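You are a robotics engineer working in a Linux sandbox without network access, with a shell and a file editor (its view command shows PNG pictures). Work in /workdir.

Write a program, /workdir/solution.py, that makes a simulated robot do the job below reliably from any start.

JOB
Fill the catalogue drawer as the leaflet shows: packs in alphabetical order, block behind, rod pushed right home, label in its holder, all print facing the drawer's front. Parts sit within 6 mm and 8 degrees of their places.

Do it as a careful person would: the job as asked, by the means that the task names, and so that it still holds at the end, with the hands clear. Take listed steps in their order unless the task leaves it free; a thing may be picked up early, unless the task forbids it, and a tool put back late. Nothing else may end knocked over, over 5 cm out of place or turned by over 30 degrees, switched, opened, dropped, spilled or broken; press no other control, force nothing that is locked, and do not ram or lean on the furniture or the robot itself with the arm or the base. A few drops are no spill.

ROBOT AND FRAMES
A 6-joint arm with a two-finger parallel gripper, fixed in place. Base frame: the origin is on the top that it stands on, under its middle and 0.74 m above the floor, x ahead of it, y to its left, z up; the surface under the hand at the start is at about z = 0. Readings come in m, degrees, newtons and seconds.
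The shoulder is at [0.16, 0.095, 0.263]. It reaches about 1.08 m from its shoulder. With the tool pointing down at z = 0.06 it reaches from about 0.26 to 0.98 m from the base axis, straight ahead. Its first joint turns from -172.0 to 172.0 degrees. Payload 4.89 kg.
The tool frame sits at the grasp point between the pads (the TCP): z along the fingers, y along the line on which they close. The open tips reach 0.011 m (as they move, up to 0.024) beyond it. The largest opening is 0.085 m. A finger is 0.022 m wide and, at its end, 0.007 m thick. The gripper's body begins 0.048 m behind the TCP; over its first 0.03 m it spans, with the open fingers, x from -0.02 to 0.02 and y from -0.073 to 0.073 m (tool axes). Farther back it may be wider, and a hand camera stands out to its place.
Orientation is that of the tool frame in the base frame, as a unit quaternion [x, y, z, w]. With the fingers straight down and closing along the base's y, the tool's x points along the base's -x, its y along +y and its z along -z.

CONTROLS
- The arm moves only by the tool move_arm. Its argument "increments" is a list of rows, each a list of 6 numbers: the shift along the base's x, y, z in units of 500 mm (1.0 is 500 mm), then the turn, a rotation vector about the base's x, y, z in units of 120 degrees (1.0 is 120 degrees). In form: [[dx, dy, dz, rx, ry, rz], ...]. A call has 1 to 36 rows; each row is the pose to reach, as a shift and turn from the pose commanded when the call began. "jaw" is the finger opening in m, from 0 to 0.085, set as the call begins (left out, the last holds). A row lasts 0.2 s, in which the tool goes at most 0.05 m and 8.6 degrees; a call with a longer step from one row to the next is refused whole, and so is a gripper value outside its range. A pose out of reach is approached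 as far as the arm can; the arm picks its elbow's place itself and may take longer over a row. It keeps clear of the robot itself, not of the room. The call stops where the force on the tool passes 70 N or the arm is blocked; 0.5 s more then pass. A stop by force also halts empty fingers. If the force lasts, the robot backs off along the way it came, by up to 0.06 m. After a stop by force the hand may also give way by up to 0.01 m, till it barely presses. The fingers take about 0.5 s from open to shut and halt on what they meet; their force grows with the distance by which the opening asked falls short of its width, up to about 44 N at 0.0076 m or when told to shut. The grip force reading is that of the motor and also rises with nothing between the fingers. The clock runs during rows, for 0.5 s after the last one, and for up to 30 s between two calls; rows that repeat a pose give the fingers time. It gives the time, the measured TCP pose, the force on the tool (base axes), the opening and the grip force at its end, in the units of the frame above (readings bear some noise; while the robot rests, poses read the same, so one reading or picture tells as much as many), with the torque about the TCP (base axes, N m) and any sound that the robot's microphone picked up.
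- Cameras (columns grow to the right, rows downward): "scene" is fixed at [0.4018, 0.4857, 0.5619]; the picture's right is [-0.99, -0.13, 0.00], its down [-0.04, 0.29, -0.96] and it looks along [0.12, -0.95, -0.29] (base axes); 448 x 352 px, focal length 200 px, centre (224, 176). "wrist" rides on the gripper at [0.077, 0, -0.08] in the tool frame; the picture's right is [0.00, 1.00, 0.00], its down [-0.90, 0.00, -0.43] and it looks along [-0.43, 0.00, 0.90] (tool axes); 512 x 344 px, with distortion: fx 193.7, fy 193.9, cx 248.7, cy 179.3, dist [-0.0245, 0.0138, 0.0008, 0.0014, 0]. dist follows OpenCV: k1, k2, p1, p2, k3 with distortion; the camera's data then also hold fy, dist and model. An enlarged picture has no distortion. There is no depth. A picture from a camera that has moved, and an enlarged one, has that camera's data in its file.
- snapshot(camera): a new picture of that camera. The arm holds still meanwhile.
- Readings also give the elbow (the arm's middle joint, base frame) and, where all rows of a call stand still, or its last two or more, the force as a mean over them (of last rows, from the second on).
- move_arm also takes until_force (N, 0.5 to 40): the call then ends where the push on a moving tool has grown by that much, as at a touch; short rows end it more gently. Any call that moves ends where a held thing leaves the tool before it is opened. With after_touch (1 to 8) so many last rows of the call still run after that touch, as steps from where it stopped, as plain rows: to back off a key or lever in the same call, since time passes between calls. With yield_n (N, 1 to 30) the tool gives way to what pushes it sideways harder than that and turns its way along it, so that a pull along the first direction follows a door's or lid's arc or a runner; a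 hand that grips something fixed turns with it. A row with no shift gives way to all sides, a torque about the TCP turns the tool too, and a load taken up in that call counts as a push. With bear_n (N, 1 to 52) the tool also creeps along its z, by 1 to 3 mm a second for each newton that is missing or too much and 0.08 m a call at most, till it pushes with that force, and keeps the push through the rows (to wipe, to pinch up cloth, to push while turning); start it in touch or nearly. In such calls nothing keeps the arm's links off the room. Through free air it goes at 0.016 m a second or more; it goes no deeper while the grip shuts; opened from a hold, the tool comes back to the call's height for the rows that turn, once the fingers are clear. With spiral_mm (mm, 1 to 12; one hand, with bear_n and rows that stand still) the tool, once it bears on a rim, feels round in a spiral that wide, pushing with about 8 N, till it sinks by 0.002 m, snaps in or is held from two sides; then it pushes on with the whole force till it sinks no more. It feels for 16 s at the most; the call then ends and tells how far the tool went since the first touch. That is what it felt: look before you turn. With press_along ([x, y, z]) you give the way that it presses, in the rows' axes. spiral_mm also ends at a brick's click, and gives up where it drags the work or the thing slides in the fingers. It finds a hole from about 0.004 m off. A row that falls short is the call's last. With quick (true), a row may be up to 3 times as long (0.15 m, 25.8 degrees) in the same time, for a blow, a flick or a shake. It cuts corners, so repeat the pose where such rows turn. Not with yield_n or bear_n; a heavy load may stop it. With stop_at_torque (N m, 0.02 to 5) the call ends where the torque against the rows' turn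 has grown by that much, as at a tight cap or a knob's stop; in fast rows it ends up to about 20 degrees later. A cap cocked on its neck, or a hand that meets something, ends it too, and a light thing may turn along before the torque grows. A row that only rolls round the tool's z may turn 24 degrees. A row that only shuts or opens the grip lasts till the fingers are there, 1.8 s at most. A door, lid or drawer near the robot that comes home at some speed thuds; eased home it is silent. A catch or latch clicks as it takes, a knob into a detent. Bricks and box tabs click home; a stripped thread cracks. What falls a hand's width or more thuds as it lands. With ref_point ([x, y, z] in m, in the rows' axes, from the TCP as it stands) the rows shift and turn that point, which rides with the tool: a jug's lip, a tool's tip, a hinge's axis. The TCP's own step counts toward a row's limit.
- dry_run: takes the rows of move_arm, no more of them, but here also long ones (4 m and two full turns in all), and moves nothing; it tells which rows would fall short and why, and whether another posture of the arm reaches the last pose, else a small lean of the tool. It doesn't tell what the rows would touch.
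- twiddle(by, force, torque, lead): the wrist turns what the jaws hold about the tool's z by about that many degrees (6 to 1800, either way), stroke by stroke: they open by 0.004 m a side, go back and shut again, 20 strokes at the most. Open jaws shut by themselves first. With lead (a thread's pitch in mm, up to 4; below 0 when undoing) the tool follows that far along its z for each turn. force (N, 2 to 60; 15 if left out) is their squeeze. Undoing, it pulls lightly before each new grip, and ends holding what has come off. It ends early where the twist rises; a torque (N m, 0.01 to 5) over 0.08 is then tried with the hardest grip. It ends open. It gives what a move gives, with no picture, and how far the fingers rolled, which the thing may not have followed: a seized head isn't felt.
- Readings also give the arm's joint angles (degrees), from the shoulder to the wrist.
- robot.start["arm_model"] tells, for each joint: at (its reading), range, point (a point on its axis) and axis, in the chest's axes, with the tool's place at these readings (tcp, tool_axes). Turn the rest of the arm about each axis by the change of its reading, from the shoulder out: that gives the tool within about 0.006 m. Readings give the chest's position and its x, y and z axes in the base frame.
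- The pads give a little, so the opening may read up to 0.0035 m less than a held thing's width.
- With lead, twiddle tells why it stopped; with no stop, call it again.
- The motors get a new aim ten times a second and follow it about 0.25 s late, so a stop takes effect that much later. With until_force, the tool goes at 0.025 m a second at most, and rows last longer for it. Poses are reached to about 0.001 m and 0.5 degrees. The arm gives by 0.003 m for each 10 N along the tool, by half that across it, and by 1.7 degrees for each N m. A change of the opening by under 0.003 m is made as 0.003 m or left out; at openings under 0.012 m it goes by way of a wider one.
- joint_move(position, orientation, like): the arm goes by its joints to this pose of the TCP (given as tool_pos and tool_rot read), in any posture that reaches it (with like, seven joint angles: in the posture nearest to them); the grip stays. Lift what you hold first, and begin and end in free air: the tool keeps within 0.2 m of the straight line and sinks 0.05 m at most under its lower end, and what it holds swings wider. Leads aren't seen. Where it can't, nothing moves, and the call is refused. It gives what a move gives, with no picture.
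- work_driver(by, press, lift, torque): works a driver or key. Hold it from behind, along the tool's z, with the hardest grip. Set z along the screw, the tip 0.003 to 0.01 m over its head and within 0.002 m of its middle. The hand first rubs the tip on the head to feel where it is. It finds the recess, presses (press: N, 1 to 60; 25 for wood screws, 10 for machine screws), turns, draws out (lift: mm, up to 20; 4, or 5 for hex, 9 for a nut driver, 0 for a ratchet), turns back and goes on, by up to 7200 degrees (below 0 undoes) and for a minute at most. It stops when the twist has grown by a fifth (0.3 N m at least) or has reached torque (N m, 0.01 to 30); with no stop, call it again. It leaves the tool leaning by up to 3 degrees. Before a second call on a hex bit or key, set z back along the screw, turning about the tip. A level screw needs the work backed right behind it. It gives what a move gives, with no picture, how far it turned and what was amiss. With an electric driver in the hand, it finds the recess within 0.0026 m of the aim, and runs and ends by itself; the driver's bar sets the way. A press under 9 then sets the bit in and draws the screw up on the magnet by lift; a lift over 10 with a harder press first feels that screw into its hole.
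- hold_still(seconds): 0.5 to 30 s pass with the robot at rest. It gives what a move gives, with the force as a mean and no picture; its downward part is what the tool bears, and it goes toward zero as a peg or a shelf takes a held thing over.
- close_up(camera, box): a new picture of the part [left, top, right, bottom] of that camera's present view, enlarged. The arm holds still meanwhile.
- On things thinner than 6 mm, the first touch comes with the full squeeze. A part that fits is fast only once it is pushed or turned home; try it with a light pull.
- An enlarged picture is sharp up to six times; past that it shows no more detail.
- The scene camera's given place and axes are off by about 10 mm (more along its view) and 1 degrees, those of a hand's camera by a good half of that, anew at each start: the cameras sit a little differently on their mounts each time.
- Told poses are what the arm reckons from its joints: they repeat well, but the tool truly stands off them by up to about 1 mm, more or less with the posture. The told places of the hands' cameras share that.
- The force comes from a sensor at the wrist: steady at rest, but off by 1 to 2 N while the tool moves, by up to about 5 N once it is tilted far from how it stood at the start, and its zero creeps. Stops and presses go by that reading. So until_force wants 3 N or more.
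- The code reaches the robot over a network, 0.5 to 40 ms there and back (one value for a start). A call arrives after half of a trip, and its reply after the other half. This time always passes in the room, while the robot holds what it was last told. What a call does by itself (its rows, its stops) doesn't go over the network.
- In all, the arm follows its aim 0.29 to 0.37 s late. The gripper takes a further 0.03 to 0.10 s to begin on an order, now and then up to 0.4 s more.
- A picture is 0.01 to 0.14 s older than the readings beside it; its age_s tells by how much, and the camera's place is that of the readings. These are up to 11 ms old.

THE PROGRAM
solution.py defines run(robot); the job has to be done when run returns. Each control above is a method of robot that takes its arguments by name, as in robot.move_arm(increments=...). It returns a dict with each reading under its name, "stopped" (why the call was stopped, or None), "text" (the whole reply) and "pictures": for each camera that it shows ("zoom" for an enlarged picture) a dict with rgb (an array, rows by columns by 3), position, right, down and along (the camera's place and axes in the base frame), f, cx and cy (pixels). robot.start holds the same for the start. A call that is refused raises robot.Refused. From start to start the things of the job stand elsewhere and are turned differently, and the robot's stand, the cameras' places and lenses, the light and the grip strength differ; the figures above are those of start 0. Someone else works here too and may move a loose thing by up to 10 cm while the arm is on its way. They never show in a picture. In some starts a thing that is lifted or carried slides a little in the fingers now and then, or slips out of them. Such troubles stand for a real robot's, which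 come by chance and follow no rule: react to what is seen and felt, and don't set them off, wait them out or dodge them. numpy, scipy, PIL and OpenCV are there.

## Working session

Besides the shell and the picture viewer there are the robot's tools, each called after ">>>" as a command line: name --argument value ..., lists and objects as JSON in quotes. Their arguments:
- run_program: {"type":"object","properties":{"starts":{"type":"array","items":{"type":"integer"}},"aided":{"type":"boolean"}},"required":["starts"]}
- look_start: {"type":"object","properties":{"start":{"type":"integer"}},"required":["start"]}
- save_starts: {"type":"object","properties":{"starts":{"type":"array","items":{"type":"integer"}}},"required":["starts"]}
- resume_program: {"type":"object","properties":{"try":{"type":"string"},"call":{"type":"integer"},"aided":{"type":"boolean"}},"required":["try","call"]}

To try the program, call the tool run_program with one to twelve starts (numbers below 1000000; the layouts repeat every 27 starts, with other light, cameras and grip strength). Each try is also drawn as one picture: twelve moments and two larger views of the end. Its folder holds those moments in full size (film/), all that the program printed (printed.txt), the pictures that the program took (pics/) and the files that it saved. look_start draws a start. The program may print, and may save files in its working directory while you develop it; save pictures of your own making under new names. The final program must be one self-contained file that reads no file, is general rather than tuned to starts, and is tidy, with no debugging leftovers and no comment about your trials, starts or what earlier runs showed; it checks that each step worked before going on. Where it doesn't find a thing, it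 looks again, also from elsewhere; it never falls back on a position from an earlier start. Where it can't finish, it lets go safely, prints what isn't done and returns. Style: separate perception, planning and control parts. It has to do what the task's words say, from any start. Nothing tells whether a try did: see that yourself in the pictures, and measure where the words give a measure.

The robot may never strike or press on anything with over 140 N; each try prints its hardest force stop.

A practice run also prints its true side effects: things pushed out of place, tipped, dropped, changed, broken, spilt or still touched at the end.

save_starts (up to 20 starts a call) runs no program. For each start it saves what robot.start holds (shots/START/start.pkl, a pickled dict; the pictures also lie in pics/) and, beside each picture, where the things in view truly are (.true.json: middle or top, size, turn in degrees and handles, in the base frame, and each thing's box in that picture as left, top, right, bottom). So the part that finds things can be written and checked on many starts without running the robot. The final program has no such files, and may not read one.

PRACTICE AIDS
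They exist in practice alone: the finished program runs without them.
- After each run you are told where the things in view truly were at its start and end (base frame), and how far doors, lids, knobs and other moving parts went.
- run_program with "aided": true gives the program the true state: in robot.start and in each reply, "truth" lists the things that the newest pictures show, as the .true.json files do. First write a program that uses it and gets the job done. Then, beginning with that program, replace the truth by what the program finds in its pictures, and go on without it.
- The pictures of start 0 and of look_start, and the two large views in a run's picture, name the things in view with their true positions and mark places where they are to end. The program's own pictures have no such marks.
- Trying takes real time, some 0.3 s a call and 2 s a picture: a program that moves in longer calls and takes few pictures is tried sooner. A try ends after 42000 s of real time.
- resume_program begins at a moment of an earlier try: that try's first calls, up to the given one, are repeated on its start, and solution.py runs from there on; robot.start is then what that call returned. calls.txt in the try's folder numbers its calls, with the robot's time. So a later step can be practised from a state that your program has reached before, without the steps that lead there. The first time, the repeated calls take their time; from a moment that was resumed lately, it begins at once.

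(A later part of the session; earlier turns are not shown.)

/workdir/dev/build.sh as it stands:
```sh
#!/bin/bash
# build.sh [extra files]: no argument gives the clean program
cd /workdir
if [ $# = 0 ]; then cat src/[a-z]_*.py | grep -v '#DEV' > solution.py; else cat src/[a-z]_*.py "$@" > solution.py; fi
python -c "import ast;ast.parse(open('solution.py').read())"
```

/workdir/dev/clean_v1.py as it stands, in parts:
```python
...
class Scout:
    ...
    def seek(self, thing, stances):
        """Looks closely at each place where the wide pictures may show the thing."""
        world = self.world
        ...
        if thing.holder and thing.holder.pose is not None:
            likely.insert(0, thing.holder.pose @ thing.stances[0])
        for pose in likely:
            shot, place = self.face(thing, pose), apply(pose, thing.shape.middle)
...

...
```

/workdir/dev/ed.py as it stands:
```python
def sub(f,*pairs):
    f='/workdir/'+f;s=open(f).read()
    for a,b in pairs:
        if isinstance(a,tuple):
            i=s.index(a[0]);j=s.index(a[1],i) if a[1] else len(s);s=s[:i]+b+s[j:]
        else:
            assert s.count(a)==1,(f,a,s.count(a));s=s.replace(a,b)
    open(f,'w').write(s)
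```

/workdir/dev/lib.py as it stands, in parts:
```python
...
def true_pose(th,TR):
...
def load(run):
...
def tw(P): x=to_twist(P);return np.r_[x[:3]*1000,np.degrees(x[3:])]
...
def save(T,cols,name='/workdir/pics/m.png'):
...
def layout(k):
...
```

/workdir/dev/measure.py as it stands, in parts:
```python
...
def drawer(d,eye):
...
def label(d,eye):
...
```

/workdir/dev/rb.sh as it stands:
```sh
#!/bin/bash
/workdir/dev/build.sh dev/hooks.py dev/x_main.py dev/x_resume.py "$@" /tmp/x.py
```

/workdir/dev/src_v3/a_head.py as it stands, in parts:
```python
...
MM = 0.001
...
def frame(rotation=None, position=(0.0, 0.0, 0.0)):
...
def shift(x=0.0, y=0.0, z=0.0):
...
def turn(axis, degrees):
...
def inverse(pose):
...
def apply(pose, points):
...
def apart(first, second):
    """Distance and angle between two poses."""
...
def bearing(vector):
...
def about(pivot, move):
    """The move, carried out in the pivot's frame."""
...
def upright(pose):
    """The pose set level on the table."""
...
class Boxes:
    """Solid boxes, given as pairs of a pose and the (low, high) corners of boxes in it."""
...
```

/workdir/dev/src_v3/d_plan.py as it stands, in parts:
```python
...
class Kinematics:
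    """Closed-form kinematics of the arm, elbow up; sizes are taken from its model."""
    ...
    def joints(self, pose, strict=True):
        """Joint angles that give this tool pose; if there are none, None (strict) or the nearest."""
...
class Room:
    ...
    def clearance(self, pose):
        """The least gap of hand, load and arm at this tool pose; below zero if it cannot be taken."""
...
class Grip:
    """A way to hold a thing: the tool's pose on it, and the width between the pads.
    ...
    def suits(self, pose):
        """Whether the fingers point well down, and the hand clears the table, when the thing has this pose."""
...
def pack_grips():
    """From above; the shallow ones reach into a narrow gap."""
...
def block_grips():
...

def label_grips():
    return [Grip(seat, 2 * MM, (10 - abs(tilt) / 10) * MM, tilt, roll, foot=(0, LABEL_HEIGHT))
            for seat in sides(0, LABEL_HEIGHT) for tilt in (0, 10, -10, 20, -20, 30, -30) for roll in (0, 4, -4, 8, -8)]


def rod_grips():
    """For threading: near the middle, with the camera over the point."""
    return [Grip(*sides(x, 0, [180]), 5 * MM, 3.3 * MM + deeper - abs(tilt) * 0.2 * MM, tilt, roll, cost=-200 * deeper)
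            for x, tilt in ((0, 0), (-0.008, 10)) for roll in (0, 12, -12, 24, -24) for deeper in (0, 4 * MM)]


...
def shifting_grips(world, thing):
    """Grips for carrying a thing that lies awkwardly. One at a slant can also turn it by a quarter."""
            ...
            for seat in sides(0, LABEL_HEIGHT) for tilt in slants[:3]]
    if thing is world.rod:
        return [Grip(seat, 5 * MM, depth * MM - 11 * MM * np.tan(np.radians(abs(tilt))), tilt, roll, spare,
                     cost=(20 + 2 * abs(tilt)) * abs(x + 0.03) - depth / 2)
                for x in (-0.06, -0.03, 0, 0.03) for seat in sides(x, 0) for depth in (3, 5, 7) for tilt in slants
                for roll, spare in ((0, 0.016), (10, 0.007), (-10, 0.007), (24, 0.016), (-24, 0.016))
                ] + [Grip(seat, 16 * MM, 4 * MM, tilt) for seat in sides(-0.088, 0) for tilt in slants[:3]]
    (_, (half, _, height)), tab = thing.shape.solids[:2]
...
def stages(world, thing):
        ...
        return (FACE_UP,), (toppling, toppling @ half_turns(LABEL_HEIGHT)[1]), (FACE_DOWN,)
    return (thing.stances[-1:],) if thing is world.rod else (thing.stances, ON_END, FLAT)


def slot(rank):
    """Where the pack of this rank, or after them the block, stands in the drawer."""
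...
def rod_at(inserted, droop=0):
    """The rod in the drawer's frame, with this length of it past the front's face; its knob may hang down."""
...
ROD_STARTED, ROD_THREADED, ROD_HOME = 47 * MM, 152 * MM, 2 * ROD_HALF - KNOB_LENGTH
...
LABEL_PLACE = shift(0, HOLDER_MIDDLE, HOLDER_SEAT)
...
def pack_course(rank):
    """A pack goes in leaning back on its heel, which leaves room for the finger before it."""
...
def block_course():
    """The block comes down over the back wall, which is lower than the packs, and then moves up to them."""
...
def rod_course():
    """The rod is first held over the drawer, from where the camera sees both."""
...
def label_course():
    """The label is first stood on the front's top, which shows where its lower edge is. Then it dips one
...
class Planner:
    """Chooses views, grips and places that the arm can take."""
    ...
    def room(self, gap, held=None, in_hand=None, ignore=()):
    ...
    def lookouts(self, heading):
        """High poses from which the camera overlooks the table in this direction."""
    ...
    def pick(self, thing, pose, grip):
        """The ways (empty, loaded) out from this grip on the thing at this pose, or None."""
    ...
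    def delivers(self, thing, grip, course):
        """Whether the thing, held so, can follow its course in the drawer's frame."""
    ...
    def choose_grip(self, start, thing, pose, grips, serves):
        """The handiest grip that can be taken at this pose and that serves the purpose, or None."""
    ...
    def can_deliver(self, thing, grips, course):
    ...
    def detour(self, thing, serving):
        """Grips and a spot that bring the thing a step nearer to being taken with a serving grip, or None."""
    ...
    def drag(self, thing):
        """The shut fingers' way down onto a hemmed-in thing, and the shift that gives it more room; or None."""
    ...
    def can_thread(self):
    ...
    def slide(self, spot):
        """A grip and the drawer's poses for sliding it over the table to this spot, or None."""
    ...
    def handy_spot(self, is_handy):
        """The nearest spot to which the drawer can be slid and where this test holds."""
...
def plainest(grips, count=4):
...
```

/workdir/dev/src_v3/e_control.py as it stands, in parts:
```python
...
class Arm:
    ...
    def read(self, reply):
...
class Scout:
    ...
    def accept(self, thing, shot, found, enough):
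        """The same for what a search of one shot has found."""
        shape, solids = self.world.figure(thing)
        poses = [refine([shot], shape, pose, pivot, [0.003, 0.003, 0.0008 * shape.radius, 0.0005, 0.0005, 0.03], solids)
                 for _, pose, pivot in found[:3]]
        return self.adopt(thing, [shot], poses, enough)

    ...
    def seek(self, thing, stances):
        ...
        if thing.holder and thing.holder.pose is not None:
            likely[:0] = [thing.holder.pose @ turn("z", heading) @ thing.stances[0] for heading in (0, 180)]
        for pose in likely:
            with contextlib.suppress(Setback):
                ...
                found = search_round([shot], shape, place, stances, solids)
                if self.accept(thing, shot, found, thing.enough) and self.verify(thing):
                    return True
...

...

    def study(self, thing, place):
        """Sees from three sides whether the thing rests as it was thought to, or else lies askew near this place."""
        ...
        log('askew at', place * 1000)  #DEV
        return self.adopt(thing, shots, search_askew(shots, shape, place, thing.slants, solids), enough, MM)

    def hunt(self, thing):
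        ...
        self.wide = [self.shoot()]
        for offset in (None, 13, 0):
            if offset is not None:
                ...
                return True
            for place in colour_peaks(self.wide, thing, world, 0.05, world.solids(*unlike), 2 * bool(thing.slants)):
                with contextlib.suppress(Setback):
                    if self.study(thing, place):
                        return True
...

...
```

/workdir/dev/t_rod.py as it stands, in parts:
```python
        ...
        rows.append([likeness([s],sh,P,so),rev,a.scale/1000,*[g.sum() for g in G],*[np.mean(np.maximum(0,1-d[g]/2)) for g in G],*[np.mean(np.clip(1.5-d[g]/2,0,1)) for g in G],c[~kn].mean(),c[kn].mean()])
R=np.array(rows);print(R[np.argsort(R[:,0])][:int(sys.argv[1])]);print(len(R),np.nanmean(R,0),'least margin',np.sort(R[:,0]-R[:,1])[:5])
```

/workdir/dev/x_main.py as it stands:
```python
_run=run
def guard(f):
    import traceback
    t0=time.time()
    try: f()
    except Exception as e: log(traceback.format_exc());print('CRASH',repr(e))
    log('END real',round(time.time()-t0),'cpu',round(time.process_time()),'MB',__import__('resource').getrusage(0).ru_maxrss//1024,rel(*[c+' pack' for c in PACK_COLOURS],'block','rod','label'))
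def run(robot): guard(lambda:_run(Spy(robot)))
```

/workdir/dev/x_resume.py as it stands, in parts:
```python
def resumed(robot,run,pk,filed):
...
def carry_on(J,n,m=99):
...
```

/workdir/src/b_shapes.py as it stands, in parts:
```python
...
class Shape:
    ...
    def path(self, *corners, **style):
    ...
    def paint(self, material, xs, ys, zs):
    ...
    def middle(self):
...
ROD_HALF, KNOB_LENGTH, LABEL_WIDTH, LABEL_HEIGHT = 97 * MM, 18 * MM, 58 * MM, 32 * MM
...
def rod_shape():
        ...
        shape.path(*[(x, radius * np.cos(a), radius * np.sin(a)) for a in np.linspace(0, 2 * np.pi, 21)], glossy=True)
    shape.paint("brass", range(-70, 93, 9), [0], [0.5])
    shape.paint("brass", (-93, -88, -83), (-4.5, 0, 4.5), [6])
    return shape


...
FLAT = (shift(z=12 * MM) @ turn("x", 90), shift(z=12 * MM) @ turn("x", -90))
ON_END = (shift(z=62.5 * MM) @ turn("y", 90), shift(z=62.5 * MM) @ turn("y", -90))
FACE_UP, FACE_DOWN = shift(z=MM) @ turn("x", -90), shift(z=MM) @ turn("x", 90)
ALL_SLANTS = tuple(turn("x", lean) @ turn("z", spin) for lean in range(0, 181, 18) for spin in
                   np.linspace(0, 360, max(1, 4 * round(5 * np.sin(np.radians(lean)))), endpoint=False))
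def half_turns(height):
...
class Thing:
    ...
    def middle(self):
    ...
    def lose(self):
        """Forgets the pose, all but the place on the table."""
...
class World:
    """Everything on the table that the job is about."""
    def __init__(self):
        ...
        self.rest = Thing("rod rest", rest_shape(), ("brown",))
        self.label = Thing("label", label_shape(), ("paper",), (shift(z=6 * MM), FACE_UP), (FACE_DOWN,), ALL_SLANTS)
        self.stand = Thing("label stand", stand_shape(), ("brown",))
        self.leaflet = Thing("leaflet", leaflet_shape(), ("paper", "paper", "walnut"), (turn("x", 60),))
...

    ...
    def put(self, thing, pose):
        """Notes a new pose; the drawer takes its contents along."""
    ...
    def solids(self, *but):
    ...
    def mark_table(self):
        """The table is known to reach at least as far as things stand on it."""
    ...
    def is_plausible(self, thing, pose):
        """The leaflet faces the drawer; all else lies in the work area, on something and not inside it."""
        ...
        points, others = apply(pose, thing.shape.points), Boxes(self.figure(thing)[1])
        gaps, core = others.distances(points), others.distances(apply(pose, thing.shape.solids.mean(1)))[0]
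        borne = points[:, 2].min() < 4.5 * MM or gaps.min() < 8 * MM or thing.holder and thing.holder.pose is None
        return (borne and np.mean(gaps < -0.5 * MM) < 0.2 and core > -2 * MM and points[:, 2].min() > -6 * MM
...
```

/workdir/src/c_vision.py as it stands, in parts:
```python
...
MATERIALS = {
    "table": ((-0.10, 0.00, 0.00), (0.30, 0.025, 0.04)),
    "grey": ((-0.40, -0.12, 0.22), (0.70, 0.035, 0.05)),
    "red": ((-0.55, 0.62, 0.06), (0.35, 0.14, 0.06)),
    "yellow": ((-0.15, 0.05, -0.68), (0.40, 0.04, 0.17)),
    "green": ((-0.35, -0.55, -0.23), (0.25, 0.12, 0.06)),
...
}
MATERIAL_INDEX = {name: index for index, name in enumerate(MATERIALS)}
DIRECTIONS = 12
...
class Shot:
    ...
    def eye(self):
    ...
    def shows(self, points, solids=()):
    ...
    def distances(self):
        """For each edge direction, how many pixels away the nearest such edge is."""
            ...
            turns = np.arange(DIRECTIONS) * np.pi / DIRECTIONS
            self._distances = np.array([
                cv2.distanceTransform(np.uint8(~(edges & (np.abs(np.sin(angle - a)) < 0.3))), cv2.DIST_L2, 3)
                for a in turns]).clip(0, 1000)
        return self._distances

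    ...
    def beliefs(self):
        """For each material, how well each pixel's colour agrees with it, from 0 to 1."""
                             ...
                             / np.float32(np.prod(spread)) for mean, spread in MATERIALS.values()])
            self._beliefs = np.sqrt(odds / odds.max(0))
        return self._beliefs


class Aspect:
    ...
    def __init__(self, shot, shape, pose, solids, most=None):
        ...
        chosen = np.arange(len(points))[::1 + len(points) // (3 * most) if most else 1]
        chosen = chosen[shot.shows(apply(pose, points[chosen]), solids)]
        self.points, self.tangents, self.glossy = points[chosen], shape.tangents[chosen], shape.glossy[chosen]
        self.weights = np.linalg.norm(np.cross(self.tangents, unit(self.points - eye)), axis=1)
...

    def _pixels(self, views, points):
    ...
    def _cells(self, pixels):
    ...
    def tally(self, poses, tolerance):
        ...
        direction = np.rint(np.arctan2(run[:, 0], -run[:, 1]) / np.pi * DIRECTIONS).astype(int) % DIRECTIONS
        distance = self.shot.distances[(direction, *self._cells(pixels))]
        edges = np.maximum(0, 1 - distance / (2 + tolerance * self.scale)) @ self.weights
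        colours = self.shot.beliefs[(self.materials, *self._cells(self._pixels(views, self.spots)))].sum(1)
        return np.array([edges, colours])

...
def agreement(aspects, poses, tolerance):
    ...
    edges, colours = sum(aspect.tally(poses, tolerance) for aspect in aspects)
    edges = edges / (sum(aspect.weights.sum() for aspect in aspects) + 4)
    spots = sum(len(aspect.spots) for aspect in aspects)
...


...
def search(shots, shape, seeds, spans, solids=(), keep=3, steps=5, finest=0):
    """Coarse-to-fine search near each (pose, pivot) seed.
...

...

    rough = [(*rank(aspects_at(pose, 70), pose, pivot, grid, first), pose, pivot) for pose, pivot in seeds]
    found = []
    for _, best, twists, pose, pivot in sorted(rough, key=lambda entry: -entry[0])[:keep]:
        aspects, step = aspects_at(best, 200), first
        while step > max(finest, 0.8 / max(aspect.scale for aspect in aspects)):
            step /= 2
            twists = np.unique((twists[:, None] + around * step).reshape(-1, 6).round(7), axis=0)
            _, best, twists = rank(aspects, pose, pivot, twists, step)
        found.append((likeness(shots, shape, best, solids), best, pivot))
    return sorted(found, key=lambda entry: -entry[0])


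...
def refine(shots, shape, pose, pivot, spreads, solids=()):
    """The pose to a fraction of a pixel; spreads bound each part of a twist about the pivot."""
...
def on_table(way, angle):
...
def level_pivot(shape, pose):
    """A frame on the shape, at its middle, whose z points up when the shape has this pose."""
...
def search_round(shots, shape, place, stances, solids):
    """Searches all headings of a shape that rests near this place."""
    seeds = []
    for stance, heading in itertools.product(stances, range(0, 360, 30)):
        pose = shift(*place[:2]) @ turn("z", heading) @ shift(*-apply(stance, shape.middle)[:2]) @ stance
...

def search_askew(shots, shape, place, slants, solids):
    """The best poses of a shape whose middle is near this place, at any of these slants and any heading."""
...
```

```bash
cd /workdir && cat > /tmp/e.py <<'E'
exec(open('/workdir/dev/ed.py').read())
sub('src/b_shapes.py',("""    shape.paint("brass", range(-70, 93, 9), [0], [0.5])
    shape.paint("brass", (-93, -88, -83), (-4.5, 0, 4.5), [6])
""","""    shape.paint("brass", range(-70, 93, 12), [0], [0.5])
    shape.paint("brass", (-93, -90.5, -88, -85.5, -83), (-4.5, 4.5), [6])
    shape.paint("no brass", (83, 86, 89, 92), (-5.5, 5.5), [0])
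"""),
("(shift(z=6 * MM), FACE_UP), (FACE_DOWN,), ALL_SLANTS)","(shift(z=6 * MM), FACE_UP),\n                           (FACE_DOWN, np.eye(4), half_turns(LABEL_HEIGHT)[0]), ALL_SLANTS)"))
sub('src/c_vision.py',("enumerate(MATERIALS)}","enumerate([*MATERIALS, \"no brass\"])}"),
("""            self._beliefs = np.sqrt(odds / odds.max(0))
""","""            beliefs = np.sqrt(odds / odds.max(0))
            self._beliefs = np.array([*beliefs, 1 - beliefs[MATERIAL_INDEX["brass"]]], np.float16)
"""),
("""            self._distances = np.array([
                cv2.distanceTransform(np.uint8(~(edges & (np.abs(np.sin(angle - a)) < 0.3))), cv2.DIST_L2, 3)
                for a in turns]).clip(0, 1000)
""","""            self._distances = np.array([
                cv2.distanceTransform(np.uint8(~(edges & (np.abs(np.sin(angle - a)) < 0.3))), cv2.DIST_L2, 3).clip(0, 1000)
                for a in turns], np.float16)
"""),
("distance = self.shot.distances[(direction, *self._cells(pixels))]","distance = self.shot.distances[(direction, *self._cells(pixels))].astype(float)"),
("self._cells(self._pixels(views, self.spots)))].sum(1)","self._cells(self._pixels(views, self.spots)))].sum(1, float)"),
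("""        chosen = chosen[shot.shows(apply(pose, points[chosen]), solids)]
""","""        self.least = 0.12 * len(chosen)  # a shape that is all but hidden must not score on a few points
        chosen = chosen[shot.shows(apply(pose, points[chosen]), solids)]
"""),
("edges = edges / (sum(aspect.weights.sum() for aspect in aspects) + 4)","edges = edges / (np.sum([(aspect.weights.sum(), aspect.least) for aspect in aspects], axis=0).max() + 4)"))
E
python /tmp/e.py; sed -i 's/^R=np.array(rows);/R=np.array(rows);R=R[R[:,0]>.05];/' dev/t_rod.py; python -W ignore dev/t_rod.py 5; cat dev/t_hand2.py | head -40
```

```text
[[ 0.37  0.3   2.16 89.    0.    0.   16.    0.5    nan   nan  0.48  0.83   nan   nan  0.85  0.71   nan]
 [ 0.38  0.23  2.28 96.   24.   60.   16.    0.44  0.51  0.46  0.4   0.84  0.74  0.71  0.61  0.73  1.  ]
 [ 0.38  0.22  2.26 96.   24.   60.   16.    0.43  0.43  0.37  0.28  0.67  0.86  0.55  0.47  0.94  1.  ]
 [ 0.39  0.26  2.23 96.   24.   60.   16.    0.44  0.47  0.38  0.69  0.79  0.76  0.59  0.93  0.9   0.66]
 [ 0.4   0.28  2.15 96.   24.   60.   16.    0.54  0.49  0.29  0.35  0.91  0.68  0.54  0.45  0.76  1.  ]]
26 [ 0.45  0.29  2.05 95.19 19.85 50.   16.    0.57  0.49  0.33  0.39  0.87  0.75  0.54  0.62  0.87  0.94] least margin [0.06 0.07 0.07 0.09 0.11]
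exec(open('/workdir/dev/lib.py').read())
import sys
np.set_printoptions(precision=1)
def records(pat='0[234]*'):
    for f in sorted(glob.glob(f'/workdir/runs/{pat}/log.txt')):
        for m in re.finditer(r'\[(\d+) \d+\] hand (.*?) (\S+) \[(.*?)\] gap \S+ \[(.*?)\] nom \[(.*?)\] T\[(.*?)\] y(\S+) t(\d+)',open(f).read()):
            n=int(m[1]);d=os.path.dirname(f);fs=[f'{d}/s{k:03d}.pkl' for k in ((n-1,n) if m[2]=='rod' else (n,))]
            if m[2]=='label' or not all(map(os.path.exists,fs)): continue
            yield d.split('/')[-1],n,m[2],fs,np.array(m[7].split(),float),int(m[9])
def get(fs,name):
    S=[shot_of(f) for f in fs];W=S[0][1];S=[s[0] for s in S]
    return S,[t for t in W.things if t.name==name][0]
if __name__=='__main__':
  out=[]
  for run,n,name,fs,T,tilt in records():
    if name=='rod' or tilt>30: continue
    S,th=get(fs,name);H=S[0].d['in_hand'];tool=S[0].tool;pivot=inverse(H)@shift(z=.018);shape=th.shape
    own=frame(position=pivot[:3,3]);res=[]
    for pv,spans,steps in ((pivot,[0.003, 0.001, 0.0012, 0, 0.015, 0.008],4),(own,[0.002,0.001,0.009,0,0.012,0.008],8),(pivot,[0.002,0.001,0.0045,0.15,0,0],6),(pivot,[.012,.001,.009,0,.25,.008],12)):
        pose=search(S,shape,[(tool@H,pv)],spans,steps=steps)[0][1]
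        pose=refine(S,shape,pose,pv,[0.002,0.0005,0.001,0.005,0.01,0.005])
        res.append((likeness(S,shape,pose),(apply(pose,shape.middle)*1000-T)@pose[:3,:3],tw(inverse(tool@H)@pose)))
    out.append((run,n,name,res))
  pickle.dump(out,open('/tmp/hand.pkl','wb'))
```

```bash
cd /workdir && dev/l.sh 056_start141 0 99 '3 red|askew' | cut -c1-140; cat > /tmp/e.py <<'E'
exec(open('/workdir/dev/ed.py').read())
sub('src/b_shapes.py',("        gaps, core = others.distances(points), others.distances(apply(pose, thing.shape.solids.mean(1)))[0]\n",
"""        gaps = others.distances(points) - np.abs(thing.shape.radii)
        core = others.distances(apply(pose, thing.shape.solids.mean(1)))[0]
"""))
sub('src/c_vision.py',(("    seeds = []\n    for stance, heading in itertools.product(stances, range(0, 360, 30)):","def search_askew"),
'''    found = []
    for stance in stances:
        centred = shift(*-apply(stance, shape.middle)[:2]) @ stance
        poses = [shift(*place[:2]) @ turn("z", heading) @ centred for heading in range(0, 360, 30)]
        found += search(shots, shape, [(pose, level_pivot(shape, pose)) for pose in poses],
                        on_table(0.012 + 0.4 * shape.radius, 15), solids, keep=max(5 - len(stances), 2))
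    return sorted(found, key=lambda entry: -entry[0])


'''))
sub('src/e_control.py',("""        poses = [refine([shot], shape, pose, pivot, [0.003, 0.003, 0.0008 * shape.radius, 0.0005, 0.0005, 0.03], solids)
                 for _, pose, pivot in found[:3]]
""","""        found = sorted(found, key=lambda entry: not self.world.is_plausible(thing, entry[1]))
        poses = [refine([shot], shape, pose, pivot, [0.003, 0.003, 0.0008 * shape.radius, 0.0005, 0.0005, 0.03], solids)
                 for _, pose, pivot in found[:3]]
"""),
("""            likely[:0] = [thing.holder.pose @ turn("z", heading) @ thing.stances[0] for heading in (0, 180)]
""","""            likely.insert(0, thing.holder.pose @ thing.stances[0])
"""),
("self.accept(thing, shot, found, thing.enough) and","self.accept(thing, shot, found, thing.enough - 0.03) and"),
("    def study(self, thing, place):","    def study(self, thing, place, caution=0.1):"),
("search_askew(shots, shape, place, thing.slants, solids), enough, MM)","search_askew(shots, shape, place, thing.slants, solids), enough + caution, MM)"),
("        for offset in (None, 13, 0):","        for offset, count, caution in ((None, 2, 0.1), (13, 3, 0.1), (0, 3, 0)):"),
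("world.solids(*unlike), 2 * bool(thing.slants))","world.solids(*unlike), count * bool(thing.slants))"),
("if self.study(thing, place):","if self.study(thing, place, caution):"))
E
python /tmp/e.py; dev/l.sh 057_start147 208 250 | grep -v STOP | cut -c1-150; dev/l.sh 057_start156 240 290 | grep -v STOP | cut -c1-120
```

```text
[26 172] askew at [520. -290. 110.]
[26 172] accept3 red pack [0.7 0.51 0.39] [505.05 -304.52 52.2 ] -146.3 T[505. -305. 52.] y-146.0 t0
[210 390] accept drawer [0.48] [444.58 36.47 48.38] -101.5 T[445. 37. 48.] y-102.0 t0
[211 390] measure block 0.44 [0.35 -0.72 0.04 -0. 0. -1.19] R[0.1 154.4 54. ] y0.0 t0
[211 390] STEP start_rod cpu 97
[211 390] SLIDE [0.17 -0.09 -0.38 -0.03 0.1 -45. ] cpu 97
[214 394] accept drawer [0.62] [444.88 36.66 48.49] -101.6 T[445. 37. 48.] y-102.0 t0
[217 401] gripped drawer 0.018 [-2.6 1.4 0.4] [0.07 -0.51 -0. 0.12 -0.24 0.07]
[221 410] accept drawer [0.64] [445.8 38.03 48.2 ] -145.5 T[445. 38. 48.] y-146.0 t0
[221 410] SETBACK the rod cannot be reached
[225 418] accept rod [0.49] [198.13 -129.95 5.3 ] 53.4 T[199. -130. 5.] y-36.0 t2
[234 432] accept3 rod [0.51] [197.69 -130. 5.56] 53.6 T[199. -130. 5.] y-36.0 t2
[237 437] accept rod [0.36] [199.41 -129.63 5.3 ] 53.6 T[199. -130. 5.] y-36.0 t2
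[241 451] gripped rod 0.0047 [-1.6 2.2 1.4] [-0.09 0.11 0.03 0.24 0.09 -0.09]
[242 453] SETDOWN rod [0.29 -0.16 0.01] [-0.03 0. 1. ]
[249 471] accept rod [0.52] [288.04 -160.86 5.31] 68.2 T[288. -161. 5.] y-22.0 t2
[240 463] feed [0.49 -1.93 -0.2 ] [0. 11.02 0. ]
[241 466] feed [1.04 -2.06 -0.5 ] [0. 22.05 0. ]
[242 468] feed [-0.13 -2.08 0.1 ] [0.07 33.07 0. ]
[244 472] STEP thread_rod cpu 97
[249 479] accept drawer [0.51] [557.81 -243.21 48.99] -31.8 T[559. -244. 48.] y-32.0 t0
[250 479] measure rod 0.52 [-0.34 0.11 -0. -0. 0. 0.73] R[0.6 -51.6 13. ] y0.0 t3
[256 500] gripped rod 0.0156 [0. 0.1 0.6] [0.62 -0.27 0.28 -0.12 -0.09 -0. ]
[258 504] feed [-1.02 -3.1 -1.8 ] [0. 13.72 0. ]
[259 507] feed [-0.48 -1.12 0.2 ] [-0.07 27.44 -0.3 ]
[266 518] accept drawer [0.44] [558.11 -243.35 48.93] -31.8 T[559. -244. 48.] y-32.0 t0
[267 518] measure rod 0.5 [-6.51 -0.21 -0. -0. -0. 0.53] R[0.1 -31.9 15. ] y1.0 t3
[267 518] SETBACK the rod is stuck on its way through the packs
[270 521] accept drawer [0.44] [557.72 -243.23 49. ] -31.8 T[559. -244. 48.] y-32.0 t0
[271 521] measure rod 0.48 [-0.38 -0.04 -0.01 0. -0. 0.6 ] R[0.1 -31.9 15. ] y1.0 t3
[276 535] gripped rod 0.0156 [-0.5 0.5 0.2] [0.07 -0.16 0.1 0.05 0.11 0.25]
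[278 540] feed [1.67 -3.08 -0.41] [0. 12.82 0. ]
[279 543] feed [0.48 -3.82 -1.11] [0.26 25.64 0. ]
[280 545] feed [0.75 -3.3 -1. ] [0.26 38.46 -0.09]
[281 548] feed [-0.66 -3.11 -0.6 ] [0.26 51.28 -0.15]
[282 550] feed [-0.38 -3.18 -0.7 ] [0.26 64.1 -0.15]
[283 553] feed [-0.2 -3.29 -2. ] [0.26 76.92 -0.15]
[284 555] feed [-0.45 -3.45 -1.1 ] [0.26 89.74 -0.51]
```

```bash
cd /workdir && cat dev/t_plan.py; cat > /tmp/x.py <<'E'
def run(robot):
    J=resumed(robot,'057_start156',343,7); r=J.world.label; r.pose=J.arm.pose; r.lose(); carry_on(J,13,14)
E
dev/rb.sh
```

```text
exec(open('/workdir/dev/lib.py').read())
import sys
for k in range(int(sys.argv[1]),27,int(sys.argv[2])):
    st=pickle.load(open(f'/workdir/shots/{k}/start.pkl','rb'));TR=layout(k);W=World();P=Planner(W,Kinematics(st));t0=time.time()
    for t in [W.drawer,W.leaflet,*W.loose]: t.pose=true_pose(t,TR)
    if W.stand.pose is None and W.label.pose is not None: W.stand.pose=upright(W.label.pose)
    W.mark_table();out=[];A=P.lookouts(0)[0]
    def errand(t,g,c):
        if t.pose is None: return '?'
        if not P.can_deliver(t,g,c): return 'NODELIV'
        x=P.choose_grip(A,t,t.pose,g,lambda q:P.delivers(t,q,c))
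        if x: return f'{x.cost:.0f}'
        d=P.detour(t,[q for q in plainest(g,12) if P.delivers(t,q,c)])
        return f'shift({d[0][0].cost:.1f},{apart(d[1],t.pose)[0]:.2f},{np.degrees(np.arccos(-d[0][0].hold[2,2])):.0f},r{d[0][0].roll})' if d else 'NONE'
    for r,t in enumerate([*W.packs,W.block]):
        out.append(errand(t,*((pack_grips(),pack_course(r)) if r<5 else (block_grips(),block_course()))));t.pose=W.drawer.pose@slot(r);W.filed.append(t)
    if not P.can_thread():
        s=P.handy_spot(P.can_thread);out.append(f'slide{tw(inverse(W.drawer.pose@shift(y=.078))@s@shift(y=.078))[[0,1,5]].round()}');W.put(W.drawer,s)
    out.append('rod:'+errand(W.rod,rod_grips(),rod_course()));W.rod.pose=W.drawer.pose@rod_at(ROD_HOME);W.filed.append(W.rod)
    out.append('label:'+errand(W.label,label_grips(),label_course()))
    print(k,*out,f'{time.time()-t0:.0f}s',flush=True)
```

>>> resume_program --try "057_start156" --call 350 --aided true

```text
start 156: the program ran to its end; ended at 795 s after 54 calls; force stops 0; side effects: none; picture: runs/058_start156/film.png
truly, at the start (base frame, m): oak catalogue drawer middle [0.559, -0.244, 0.048], turned -32.0 degrees; red card pack middle [0.232, -0.483, 0.046], turned -168.0 degrees; yellow card pack middle [0.863, -0.209, 0.046], turned -154.0 degrees; green card pack middle [0.789, -0.383, 0.046], turned 176.0 degrees; blue card pack middle [0.737, -0.131, 0.046], turned -58.0 degrees; purple card pack middle [0.929, -0.386, 0.046], turned 154.0 degrees; follower block middle [0.801, -0.297, 0.048], turned 178.0 degrees; brass card rod middle [0.236, -0.271, 0.005], turned -115.0 degrees; drawer label middle [0.157, -0.4, 0.022], turned -177.0 degrees; catalogue leaflet middle [0.586, -0.585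, 0.133], turned -172.0 degrees; slotted label stand middle [0.157, -0.4, 0.007], turned -177.0 degrees
truly, at the end (base frame, m): oak catalogue drawer middle [0.56, -0.242, 0.048], turned -32.0 degrees; red card pack middle [0.536, -0.282, 0.052], turned -31.0 degrees; yellow card pack middle [0.548, -0.261, 0.052], turned -31.0 degrees; green card pack middle [0.561, -0.24, 0.052], turned -31.0 degrees; blue card pack middle [0.574, -0.22, 0.052], turned -31.0 degrees; purple card pack middle [0.59, -0.196, 0.052], turned -32.0 degrees; follower block middle [0.602, -0.175, 0.054], turned 148.0 degrees; brass card rod middle [0.561, -0.242, 0.016], turned -32.0 degrees; drawer label middle [0.518, -0.31, 0.081], turned -32.0 degrees; catalogue leaflet middle [0.586, -0.585, 0.133], turned -172.0 degrees; rod rest middle [0.25, -0.18, 0.012], turned 180.0 degrees; slotted label stand middle [0.157, -0.4, 0.007], turned -177.0 degrees
The drawer is filled.
```

```bash
cd /workdir && cat > dev/fuzz.py <<'E'
exec(open('/workdir/dev/lib.py').read())
import sys
def log(*a): pass
L=[]
for k in range(27):
    TR=layout(k);W=World();D={t.name:true_pose(t,TR) for t in [W.drawer,W.leaflet,*W.loose]}
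    for f in sorted(glob.glob(f'/workdir/runs/0[345]*_start*/s06[0-9].pkl'))[::-1]:
        if int(f.split('start')[1].split('/')[0])%27==k and any(v is None for v in D.values()) and open(os.path.dirname(f)+'/log.txt').readline().count('survey'):
            p=pickle.load(open(f,'rb'))['poses']
            for n in D:
                if D[n] is None: D[n]=p[n]
    a=90*round(bearing(D['leaflet'][:3,0])/90);c=np.mean([D[t.name][:3,3] for t in W.packs[1:]+[W.block]],0)
    F=shift(*c[:2])@turn('z',a);L.append((F,{n:inverse(F)@p for n,p in D.items() if p is not None}))
pickle.dump(L,open('/workdir/dev/layouts.pkl','wb'))
for n in D:
    v=np.array([np.r_[apply(d[n],(0,.078*(n=='drawer'),0))[:2]*1000] for F,d in L if n in d]);print(n,len(v),v.mean(0).round(),v.std(0).round(),v.min(0).round(),v.max(0).round())
print(np.array([np.r_[inverse(F)[:2,3]*100,bearing(F[:3,0])] for F,d in L]).round().astype(int).tolist())
print([round(d['rod'][2,3]*1000) for F,d in L if 'rod' in d],[round(d['label'][2,3]*1000) for F,d in L if 'label' in d])
E
python dev/fuzz.py
```

```text
drawer 27 [281.  19.] [29. 64.] [204. -89.] [349. 201.]
leaflet 27 [255. 226.] [93. 28.] [-65. 172.] [409. 288.]
red pack 27 [513. 113.] [62. 83.] [321. -23.] [599. 389.]
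yellow pack 27 [ -68. -125.] [54. 42.] [-153. -196.] [101. -61.]
green pack 27 [ 43. 141.] [42. 26.] [-78.  74.] [158. 183.]
blue pack 27 [  83. -107.] [34. 46.] [  20. -185.] [144. -30.]
purple pack 27 [-114.   59.] [32. 57.] [-177.  -53.] [-35. 176.]
block 27 [55. 32.] [35. 36.] [ -2. -29.] [136. 138.]
rod rest 26 [544. -76.] [ 47. 107.] [ 436. -260.] [610. 331.]
rod 27 [546. -74.] [ 50. 114.] [ 436. -259.] [609. 368.]
label stand 26 [640. 107.] [ 63. 115.] [477. -30.] [731. 522.]
label 27 [640. 109.] [ 62. 114.] [478. -30.] [730. 522.]
[[80, -28, 180], [79, -26, -90], [84, -29, 180], [81, -27, 180], [67, -23, -90], [68, -29, -90], [78, -25, -180], [76, -26, -90], [81, -24, -180], [81, -27, -180], [81, -16, -90], [76, -29, -90], [65, 24, -180], [78, -29, -90], [52, -25, -90], [77, -32, -90], [76, -23, -90], [78, -30, -180], [74, -26, -90], [84, -30, -180], [83, -28, 180], [82, -28, -180], [82, -30, -180], [54, -30, -90], [78, -25, -90], [77, -25, -90], [84, -27, -180]]
[20, 20, 20, 20, 20, 20, 20, 20, 20, 20, 20, 20, 5, 20, 20, 20, 20, 5, 20, 20, 20, 5, 20, 20, 20, 20, 20] [6, 6, 6, 6, 6, 6, 6, 6, 6, 6, 6, 6, 6, 6, 38, 6, 6, 6, 6, 6, 6, 6, 6, 6, 6, 6, 6]
```

```bash
cd /workdir && mv dev/fuzz.py dev/mklayouts.py && cat > dev/fuzz.py <<'E'
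exec(open('/workdir/dev/lib.py').read())
import sys
def log(*a): pass
L=pickle.load(open('/workdir/dev/layouts.pkl','rb'))
def make(seed):
    g=np.random.default_rng(seed);k=g.integers(27);F,D=L[k];W=World()
    same=[d for f,d in L if apart(inverse(f),inverse(F))[0]<.15 and apart(f,F)[1]<10]
    for t in [W.leaflet,W.drawer,*W.packs,W.block,W.rod,W.label]:
        for tries in range(500):
            d=same[g.integers(len(same))];p=upright(d[t.name])@t.stances[0];m=frame(position=apply(p,t.shape.middle)*(1,1,0))
            far=.07 if g.random()<.1 and t is not W.leaflet else .02
            p=F@about(m,shift(*g.uniform(-far,far,2))@turn('z',g.uniform(-20,20)*(t is not W.leaflet)))@p
            if t is W.rod and g.random()<.12: p=upright(p)@t.stances[1];h=None
            else: h=t.holder and upright(p)
            pts=apply(p,t.shape.points)
            if h is not None: pts=np.vstack([pts,apply(h,t.holder.shape.points)])
            if t is W.leaflet: break
            c=apply(p,t.shape.middle);under=Boxes([(np.eye(4),np.array([[[-.153,-.218,-1],[.153,.132,1]]]))]).distances
            if Boxes(W.solids()).distances(pts).min()>.012 and under(c[None])[0]>.02 and under(pts).min()>-.04 and np.hypot(*c[:2])<1.05 and W.is_plausible(t,p): break
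        t.pose=p
        if t.holder: t.holder.pose=h
    W.mark_table()
    return W,Planner(W,Kinematics(pickle.load(open(f'/workdir/shots/{k}/start.pkl','rb'))))
def errand(P,t,g,c):
    if not P.can_deliver(t,g,c):
        P.world.put(P.world.drawer,P.handy_spot(lambda:P.can_deliver(t,g,c)));return 'slid+'+errand(P,t,g,c)
    x=P.choose_grip(P.lookouts(0)[0],t,t.pose,[q for q in g if q.suits(t.pose)],lambda q:P.delivers(t,q,c))
    if x: return f'{x.cost:.0f}'
    d=P.detour(t,[q for q in plainest(g,12) if P.delivers(t,q,c)])
    return f'shift{np.degrees(np.arccos(-d[0][0].hold[2,2])):.0f}' if d else 'NONE'+'drag'*bool(P.drag(t))+str((t.middle[:2]*100).round())
if __name__=='__main__':
  for seed in range(*map(int,sys.argv[1:])) if len(sys.argv)>2 else eval(sys.argv[1]):
    W,P=make(seed);out=[];t0=time.time()
    try:
        for r,t in enumerate([*W.packs,W.block]):
            out.append(errand(P,t,*((pack_grips(),pack_course(r)) if r<5 else (block_grips(),block_course()))));t.pose=W.drawer.pose@slot(r);W.filed.append(t)
        home=W.drawer.pose
        if not P.can_thread():
            s=P.handy_spot(P.can_thread);out.append(f'slide{tw(inverse(W.drawer.pose@shift(y=.078))@s@shift(y=.078))[[0,1,5]].round().astype(int).tolist()}');W.put(W.drawer,s)
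        out.append('rod:'+errand(P,W.rod,rod_grips(),rod_course()));W.rod.pose=W.drawer.pose@rod_at(ROD_HOME);W.filed.append(W.rod)
        out.append('label:'+errand(P,W.label,label_grips(),label_course()));W.label.pose=W.drawer.pose@LABEL_PLACE;W.filed.append(W.label)
        if home is not W.drawer.pose and not P.slide(home): out.append('NOBACK')
    except Setback as e: out.append('NO '+str(e))
    print(seed,*out,f'{time.time()-t0:.0f}s',flush=True)
E
export OMP_NUM_THREADS=1 OPENBLAS_NUM_THREADS=1; (timeout 560 python dev/fuzz.py 0 200 2 > /tmp/f0.txt 2>&1 &) ; timeout 560 python dev/fuzz.py 1 200 2 > /tmp/f1.txt 2>&1; cat /tmp/f[01].txt | wc -l; grep -h -E 'NO|Error|slid\+' /tmp/f[01].txt
```

```text
200
6 0 0 0 0 0 0 slide[0, 0, -45] rod:NONE[ 18. -12.] label:1 1s
16 0 slid+1 slid+1 1 1 2 slide[0, 0, 75] rod:2 label:2 1s
48 0 0 0 0 0 0 slide[0, 0, -30] rod:-1 label:NONE[  7. -24.] 1s
136 0 0 0 0 1 0 rod:-1 label:NONE[ 12. -24.] 1s
162 1 0 0 0 0 0 slide[0, 0, 45] rod:NONE[20. -6.] label:2 1s
1 1 0 0 0 0 0 slide[0, 0, -45] rod:NONE[ 20. -11.] label:0 1s
63 0 0 0 0 0 0 slide[0, 0, -30] rod:NONE[ 20. -14.] label:0 1s
103 1 slid+1 1 1 1 2 slide[24, 35, -30] rod:2 label:0 1s
109 slid+1 1 slid+1 1 1 2 slide[0, 0, -30] rod:shift59 label:1 5s
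125 0 0 0 0 0 0 slide[0, 0, -30] rod:NONE[ 20. -15.] label:1 1s
133 slid+7 1 1 1 1 2 slide[-3, 60, 0] rod:shift35 label:shift20 39s
183 0 0 0 0 0 0 rod:-1 label:NONE[  9. -26.] 1s
```

```bash
cd /workdir && cat > dev/fz_draw.py <<'E'
__name__='x';exec(open('/workdir/dev/fuzz.py').read())
T=[]
for seed in eval(sys.argv[1]):
    W,P=make(seed);im=np.full((400,400,3),255,'u1');px=lambda p:np.int32((np.asarray(p)[...,:2]*(1,-1)+(.08,.12))*700)
    for t in W.things:
        if t.pose is None: continue
        for b in t.shape.solids: cv2.polylines(im,[cv2.convexHull(px(apply(t.pose,list(itertools.product(*b.T)))))],True,(255,0,0) if t in(W.rod,W.label) else (0,0,0))
    cv2.circle(im,tuple(px(P.kinematics.shoulder)),4,(0,0,255),-1);cv2.putText(im,str(seed),(340,20),0,.6,(0,0,255));T.append(im)
save(T,4)
E
python dev/fz_draw.py [6,162,1,63,125,48,136,183]
```

```text
(no output)
```

View /workdir/pics/m.png

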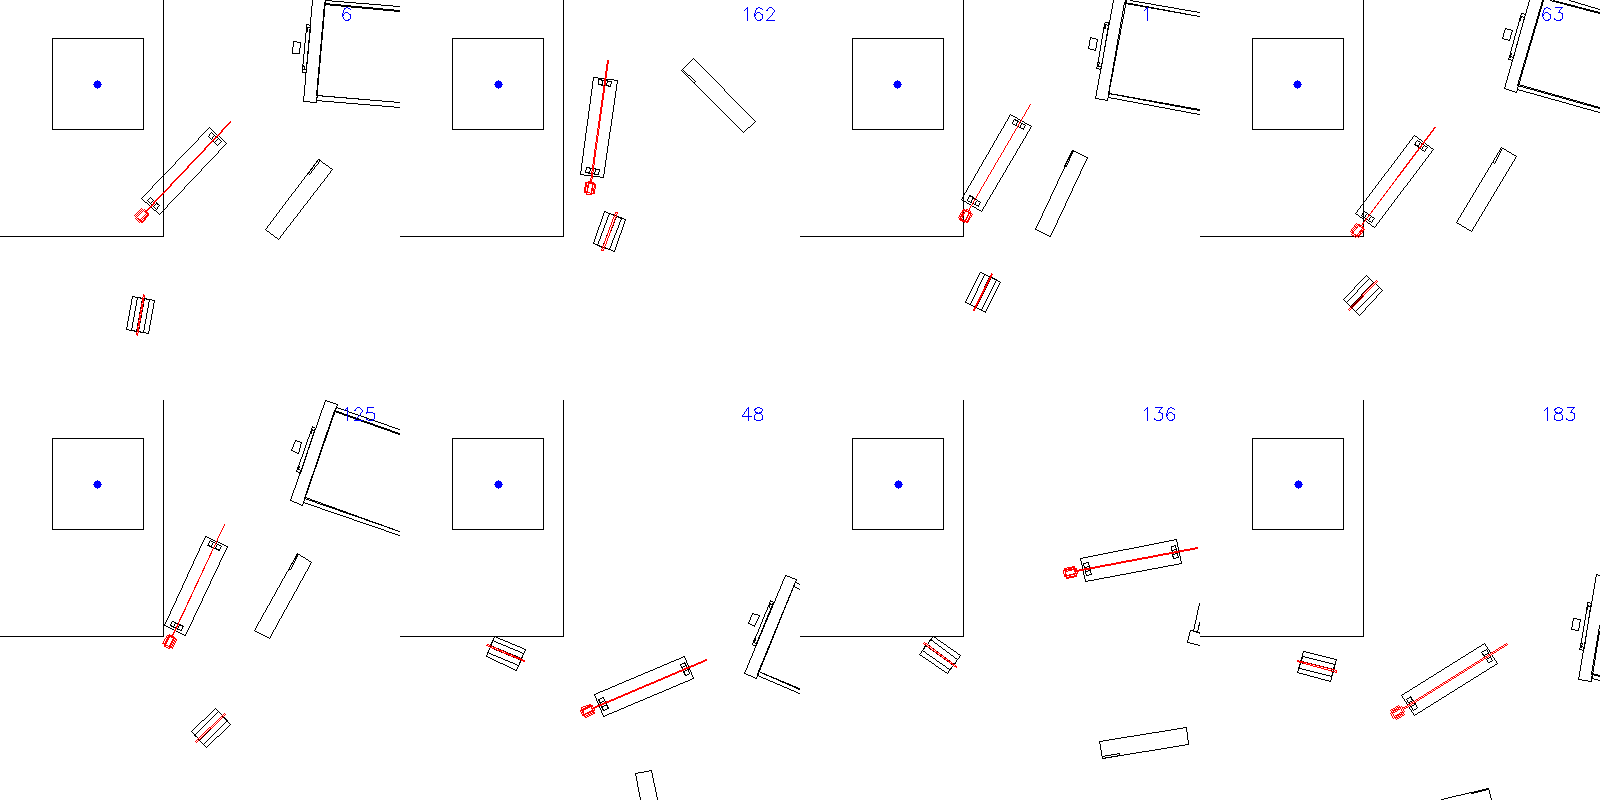

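```bash
cd /workdir && cat > /tmp/e.py <<'E'
exec(open('/workdir/dev/ed.py').read())
sub('src/d_plan.py',(("def label_grips():","def rod_grips"),'''def label_grips():
    """By its faces; where the hand has no room for that, by its ends."""
    tilts = (0, 10, -10, 20, -20, 30, -30)
    return [Grip(seat, 2 * MM, (10 - abs(tilt) / 10) * MM, tilt, roll, foot=(0, LABEL_HEIGHT))
            for seat in sides(0, LABEL_HEIGHT) for tilt in tilts for roll in (0, 4, -4, 8, -8)
            ] + [Grip(seat, LABEL_WIDTH, (10 - abs(tilt) / 10) * MM, tilt, spare=0.012, cost=7)
                 for seat in sides(0, LABEL_HEIGHT, (90, 270)) for tilt in (*tilts, 42, -42)]


'''),
("for roll in (0, 12, -12, 24, -24) for deeper in (0, 4 * MM)]","for roll in range(-48, 49, 12) for deeper in (0, 4 * MM)]"),
("""                for x in (-0.06, -0.03, 0, 0.03) for seat in sides(x, 0) for depth in (3, 5, 7) for tilt in slants
                for roll, spare in ((0, 0.016), (10, 0.007), (-10, 0.007), (24, 0.016), (-24, 0.016))
""","""                for x in (-0.06, -0.03, 0, 0.03) for seat in sides(x, 0) for depth in (3, 5, 7) for tilt in slants
                for rolls, spare in (((0, 24, -24, 38, -38), 0.016), ((10, -10), 0.007)) for roll in rolls
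"""))
E
python /tmp/e.py; python dev/fuzz.py [6,162,1,63,125,48,136,183]; cat > /tmp/t.py <<'E'
__name__='x';exec(open('/workdir/dev/fuzz.py').read())
for seed in [6,162,1,63,125]:
    W,P=make(seed);W.packs[0].pose=None;t=W.rod;G=[g for g in shifting_grips(W,t) if g.suits(t.pose)]
    ik=[g for g in G if P.kinematics.joints(t.pose@g.approach) is not None];cl=[g for g in ik if P.room(g.opening).clearance(t.pose@g.approach)>MM];pk=[g for g in cl if P.pick(t,t.pose,g)]
    print(seed,round(t.pose[2,3],3),len(G),len(ik),len(cl),len(pk),sum(g.suits(t.stances[1]) for g in pk),sorted({(g.roll,round(g.hold[0,2],1)) for g in pk})[:8])
E
python /tmp/t.py | sed 's/np.float64//g'
```

```text
6 0 0 0 0 0 0 slide[0, 0, -45] rod:NONE[ 18. -12.] label:1 1s
162 1 0 0 0 0 0 slide[0, 0, 45] rod:2 label:2 1s
1 1 0 0 0 0 0 slide[0, 0, -45] rod:NONE[ 20. -11.] label:0 1s
63 0 0 0 0 0 0 slide[0, 0, -30] rod:NONE[ 20. -14.] label:0 1s
125 0 0 0 0 0 0 slide[0, 0, -30] rod:NONE[ 20. -15.] label:1 1s
48 0 0 0 0 0 0 slide[0, 0, -30] rod:-1 label:NONE[  7. -24.] 1s
136 0 0 0 0 1 0 rod:-1 label:NONE[ 12. -24.] 1s
183 0 0 0 0 0 0 rod:-1 label:NONE[  9. -26.] 1s
6 0.02 1302 587 58 55 0 [(-38, (-0.7)), (-38, (-0.6)), (-38, (-0.3)), (-38, (0.3)), (-24, (-0.7)), (-24, (-0.6)), (-24, (0.3)), (-10, (-0.7))]
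162 0.02 1302 523 90 90 0 [(-38, (-0.7)), (-38, (-0.6)), (-38, (-0.3)), (-38, (0.3)), (-38, (0.6)), (-38, (0.7)), (-24, (-0.7)), (-24, (-0.6))]
1 0.02 1302 619 78 78 3 [(-38, (-0.7)), (-38, (-0.6)), (-38, (-0.3)), (-38, (0.3)), (-38, (0.6)), (-38, (0.7)), (-24, (-0.8)), (-24, (-0.7))]
63 0.02 1302 662 98 92 0 [(-38, (-0.7)), (-38, (-0.6)), (-38, (-0.3)), (-38, (0.3)), (-38, (0.6)), (-24, (-0.8)), (-24, (-0.7)), (-24, (-0.6))]
125 0.02 1302 676 74 72 0 [(-38, (-0.7)), (-38, (-0.6)), (-38, (-0.3)), (-38, (0.3)), (-38, (0.6)), (-38, (0.7)), (-24, (-0.7)), (-24, (-0.6))]
```

```bash
cd /workdir && cat > /tmp/e.py <<'E'
exec(open('/workdir/dev/ed.py').read())
sub('src/d_plan.py',("""    return (thing.stances[-1:],) if thing is world.rod else (thing.stances, ON_END, FLAT)
""","""    if thing is world.rod:
        return (tuple(shift(z=drop * MM) @ thing.stances[-1] for drop in (0, 3, 6)),)
    return thing.stances, ON_END, FLAT
"""))
E
python /tmp/e.py; python dev/fuzz.py [6,162,1,63,125]; cat > /tmp/t.py <<'E'
__name__='x';exec(open('/workdir/dev/fuzz.py').read())
for seed in [48,136,183]:
    W,P=make(seed);t=W.label;G=[g for g in label_grips() if g.suits(t.pose) and g.width>.01]
    for r,x in enumerate([*W.packs,W.block]): x.pose=W.drawer.pose@slot(r);W.filed.append(x)
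    ik=[g for g in G if P.kinematics.joints(t.pose@g.approach) is not None];cl=[g for g in ik if P.room(g.opening).clearance(t.pose@g.approach)>MM];pk=[g for g in cl if P.pick(t,t.pose,g)]
    print(seed,len(G),len(ik),len(cl),len(pk),sum(P.delivers(t,g,label_course()) for g in G),[(round(g.hold[1,2],1),round(g.hold[1,0],1),round(1000*P.room(g.width,ignore=[t]).clearance(W.drawer.pose@label_course()[-1]@g.hold),1)) for g in pk])
print([(round(g.hold[1,2],1),round(1000*P.room(g.width,ignore=[t]).clearance(W.drawer.pose@label_course()[-1]@g.hold),1)) for g in G])
E
python /tmp/t.py | sed 's/np.float64//g'
```

```text
6 0 0 0 0 0 0 slide[0, 0, -45] rod:shift46 label:1 2s
162 1 0 0 0 0 0 slide[0, 0, 45] rod:2 label:2 1s
1 1 0 0 0 0 0 slide[0, 0, -45] rod:shift46 label:0 2s
63 0 0 0 0 0 0 slide[0, 0, -30] rod:shift46 label:0 2s
125 0 0 0 0 0 0 slide[0, 0, -30] rod:shift61 label:1 1s
48 18 4 0 0 16 []
136 18 8 0 0 18 []
183 18 5 0 0 18 []
[((0.0), (3.5)), ((-0.2), (2.7)), ((0.2), (4.7)), ((-0.3), (2.2)), ((0.3), (5.6)), ((-0.5), (1.9)), ((0.5), (4.2)), ((-0.7), (1.8)), ((0.7), (3.2)), ((-0.0), (3.5)), ((0.2), (4.7)), ((-0.2), (2.7)), ((0.3), (5.6)), ((-0.3), (2.2)), ((0.5), (4.2)), ((-0.5), (1.9)), ((0.7), (3.2)), ((-0.7), (1.8))]
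```

```bash
cd /workdir && cat > /tmp/t.py <<'E'
__name__='x';exec(open('/workdir/dev/fuzz.py').read())
np.set_printoptions(precision=0)
for seed in [183]:
    W,P=make(seed);t=W.label;G=[g for g in label_grips() if g.suits(t.pose) and g.width>.01];K=P.kinematics
    print(K.low,K.high,K.offset,K.wrist,K.hand,K.upper,K.fore,t.middle*1000)
    for g in G:
        p=t.pose@g.approach;R=P.room(g.opening);d=R.distances(apply(p,R.balls[:,:3]))-R.balls[:,3]
        if abs(g.hold[1,2])>.1 and abs(g.hold[1,2])<.2: continue
        print(p[1,[0,2]]*100,K.joints(p,False),round(R.clearance(p)*1000),round(d.min()*1000),R.balls[d.argmin()]*1000)
print(pickle.load(open(f'/workdir/shots/0/start.pkl','rb'))['arm_model']['range'])
E
python /tmp/t.py | sed 's/np.float64//g; s/  */ /g; s/\. / /g'
```

```text
[-168 -93 14 -64 20 -173.] [120 110 162 271 160 173.] 0.13393576 0.10001047999999997 0.24210404 0.42502963404521377 0.3919841830764848 [ 87 -260 22.]
[97 -0.] [-115 12 163 174 90 -10.] -1000 6 [ 0 -35 16 0.]
[91 33.] [-112 12 148 140 93 -7.] -35 6 [ 0 -35 16 0.]
[ 91 -33.] [-121 100 178 297 84 -16.] -1000 -17 [ 83 0 -92 20.]
[84 48.] [-111 17 141 128 93 -6.] -32 6 [ 0 -35 16 0.]
[ 84 -48.] [-130 -207 174 -5 77 -23.] -1000 -24 [ 83 0 -92 20.]
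[72 65.] [-110 24 132 114 94 -4.] -29 6 [ 0 -35 16 0.]
[ 72 -65.] [-143 -205 163 -6 65 -31.] -1000 -31 [ 55 0 -112 22.]
[-97 0.] [-115 12 163 174 90 170.] -1000 6 [ 0 35 16 0.]
[-91 -33.] [-121 100 178 297 84 164.] -1000 -14 [ 0 52 -68 23.]
[-91 33.] [-112 12 148 140 93 173.] -1000 6 [ 0 35 16 0.]
[-84 -48.] [-130 -207 174 -5 77 157.] -1000 -21 [-38 0 -88 23.]
[-84 48.] [-111 17 141 128 93 174.] -1000 6 [ 0 35 16 0.]
[-72 -65.] [-143 -205 163 -6 65 149.] -1000 -28 [ 0 0 -68 23.]
[-72 65.] [-110 24 132 114 94 176.] -1000 6 [ 0 35 16 0.]
[[-170.0, 170.0], [-95.0, 112.0], [0.0, 0.0], [2.0, 164.0], [-66.0, 273.0], [-170.0, 170.0], [-175.0, 175.0]]
```

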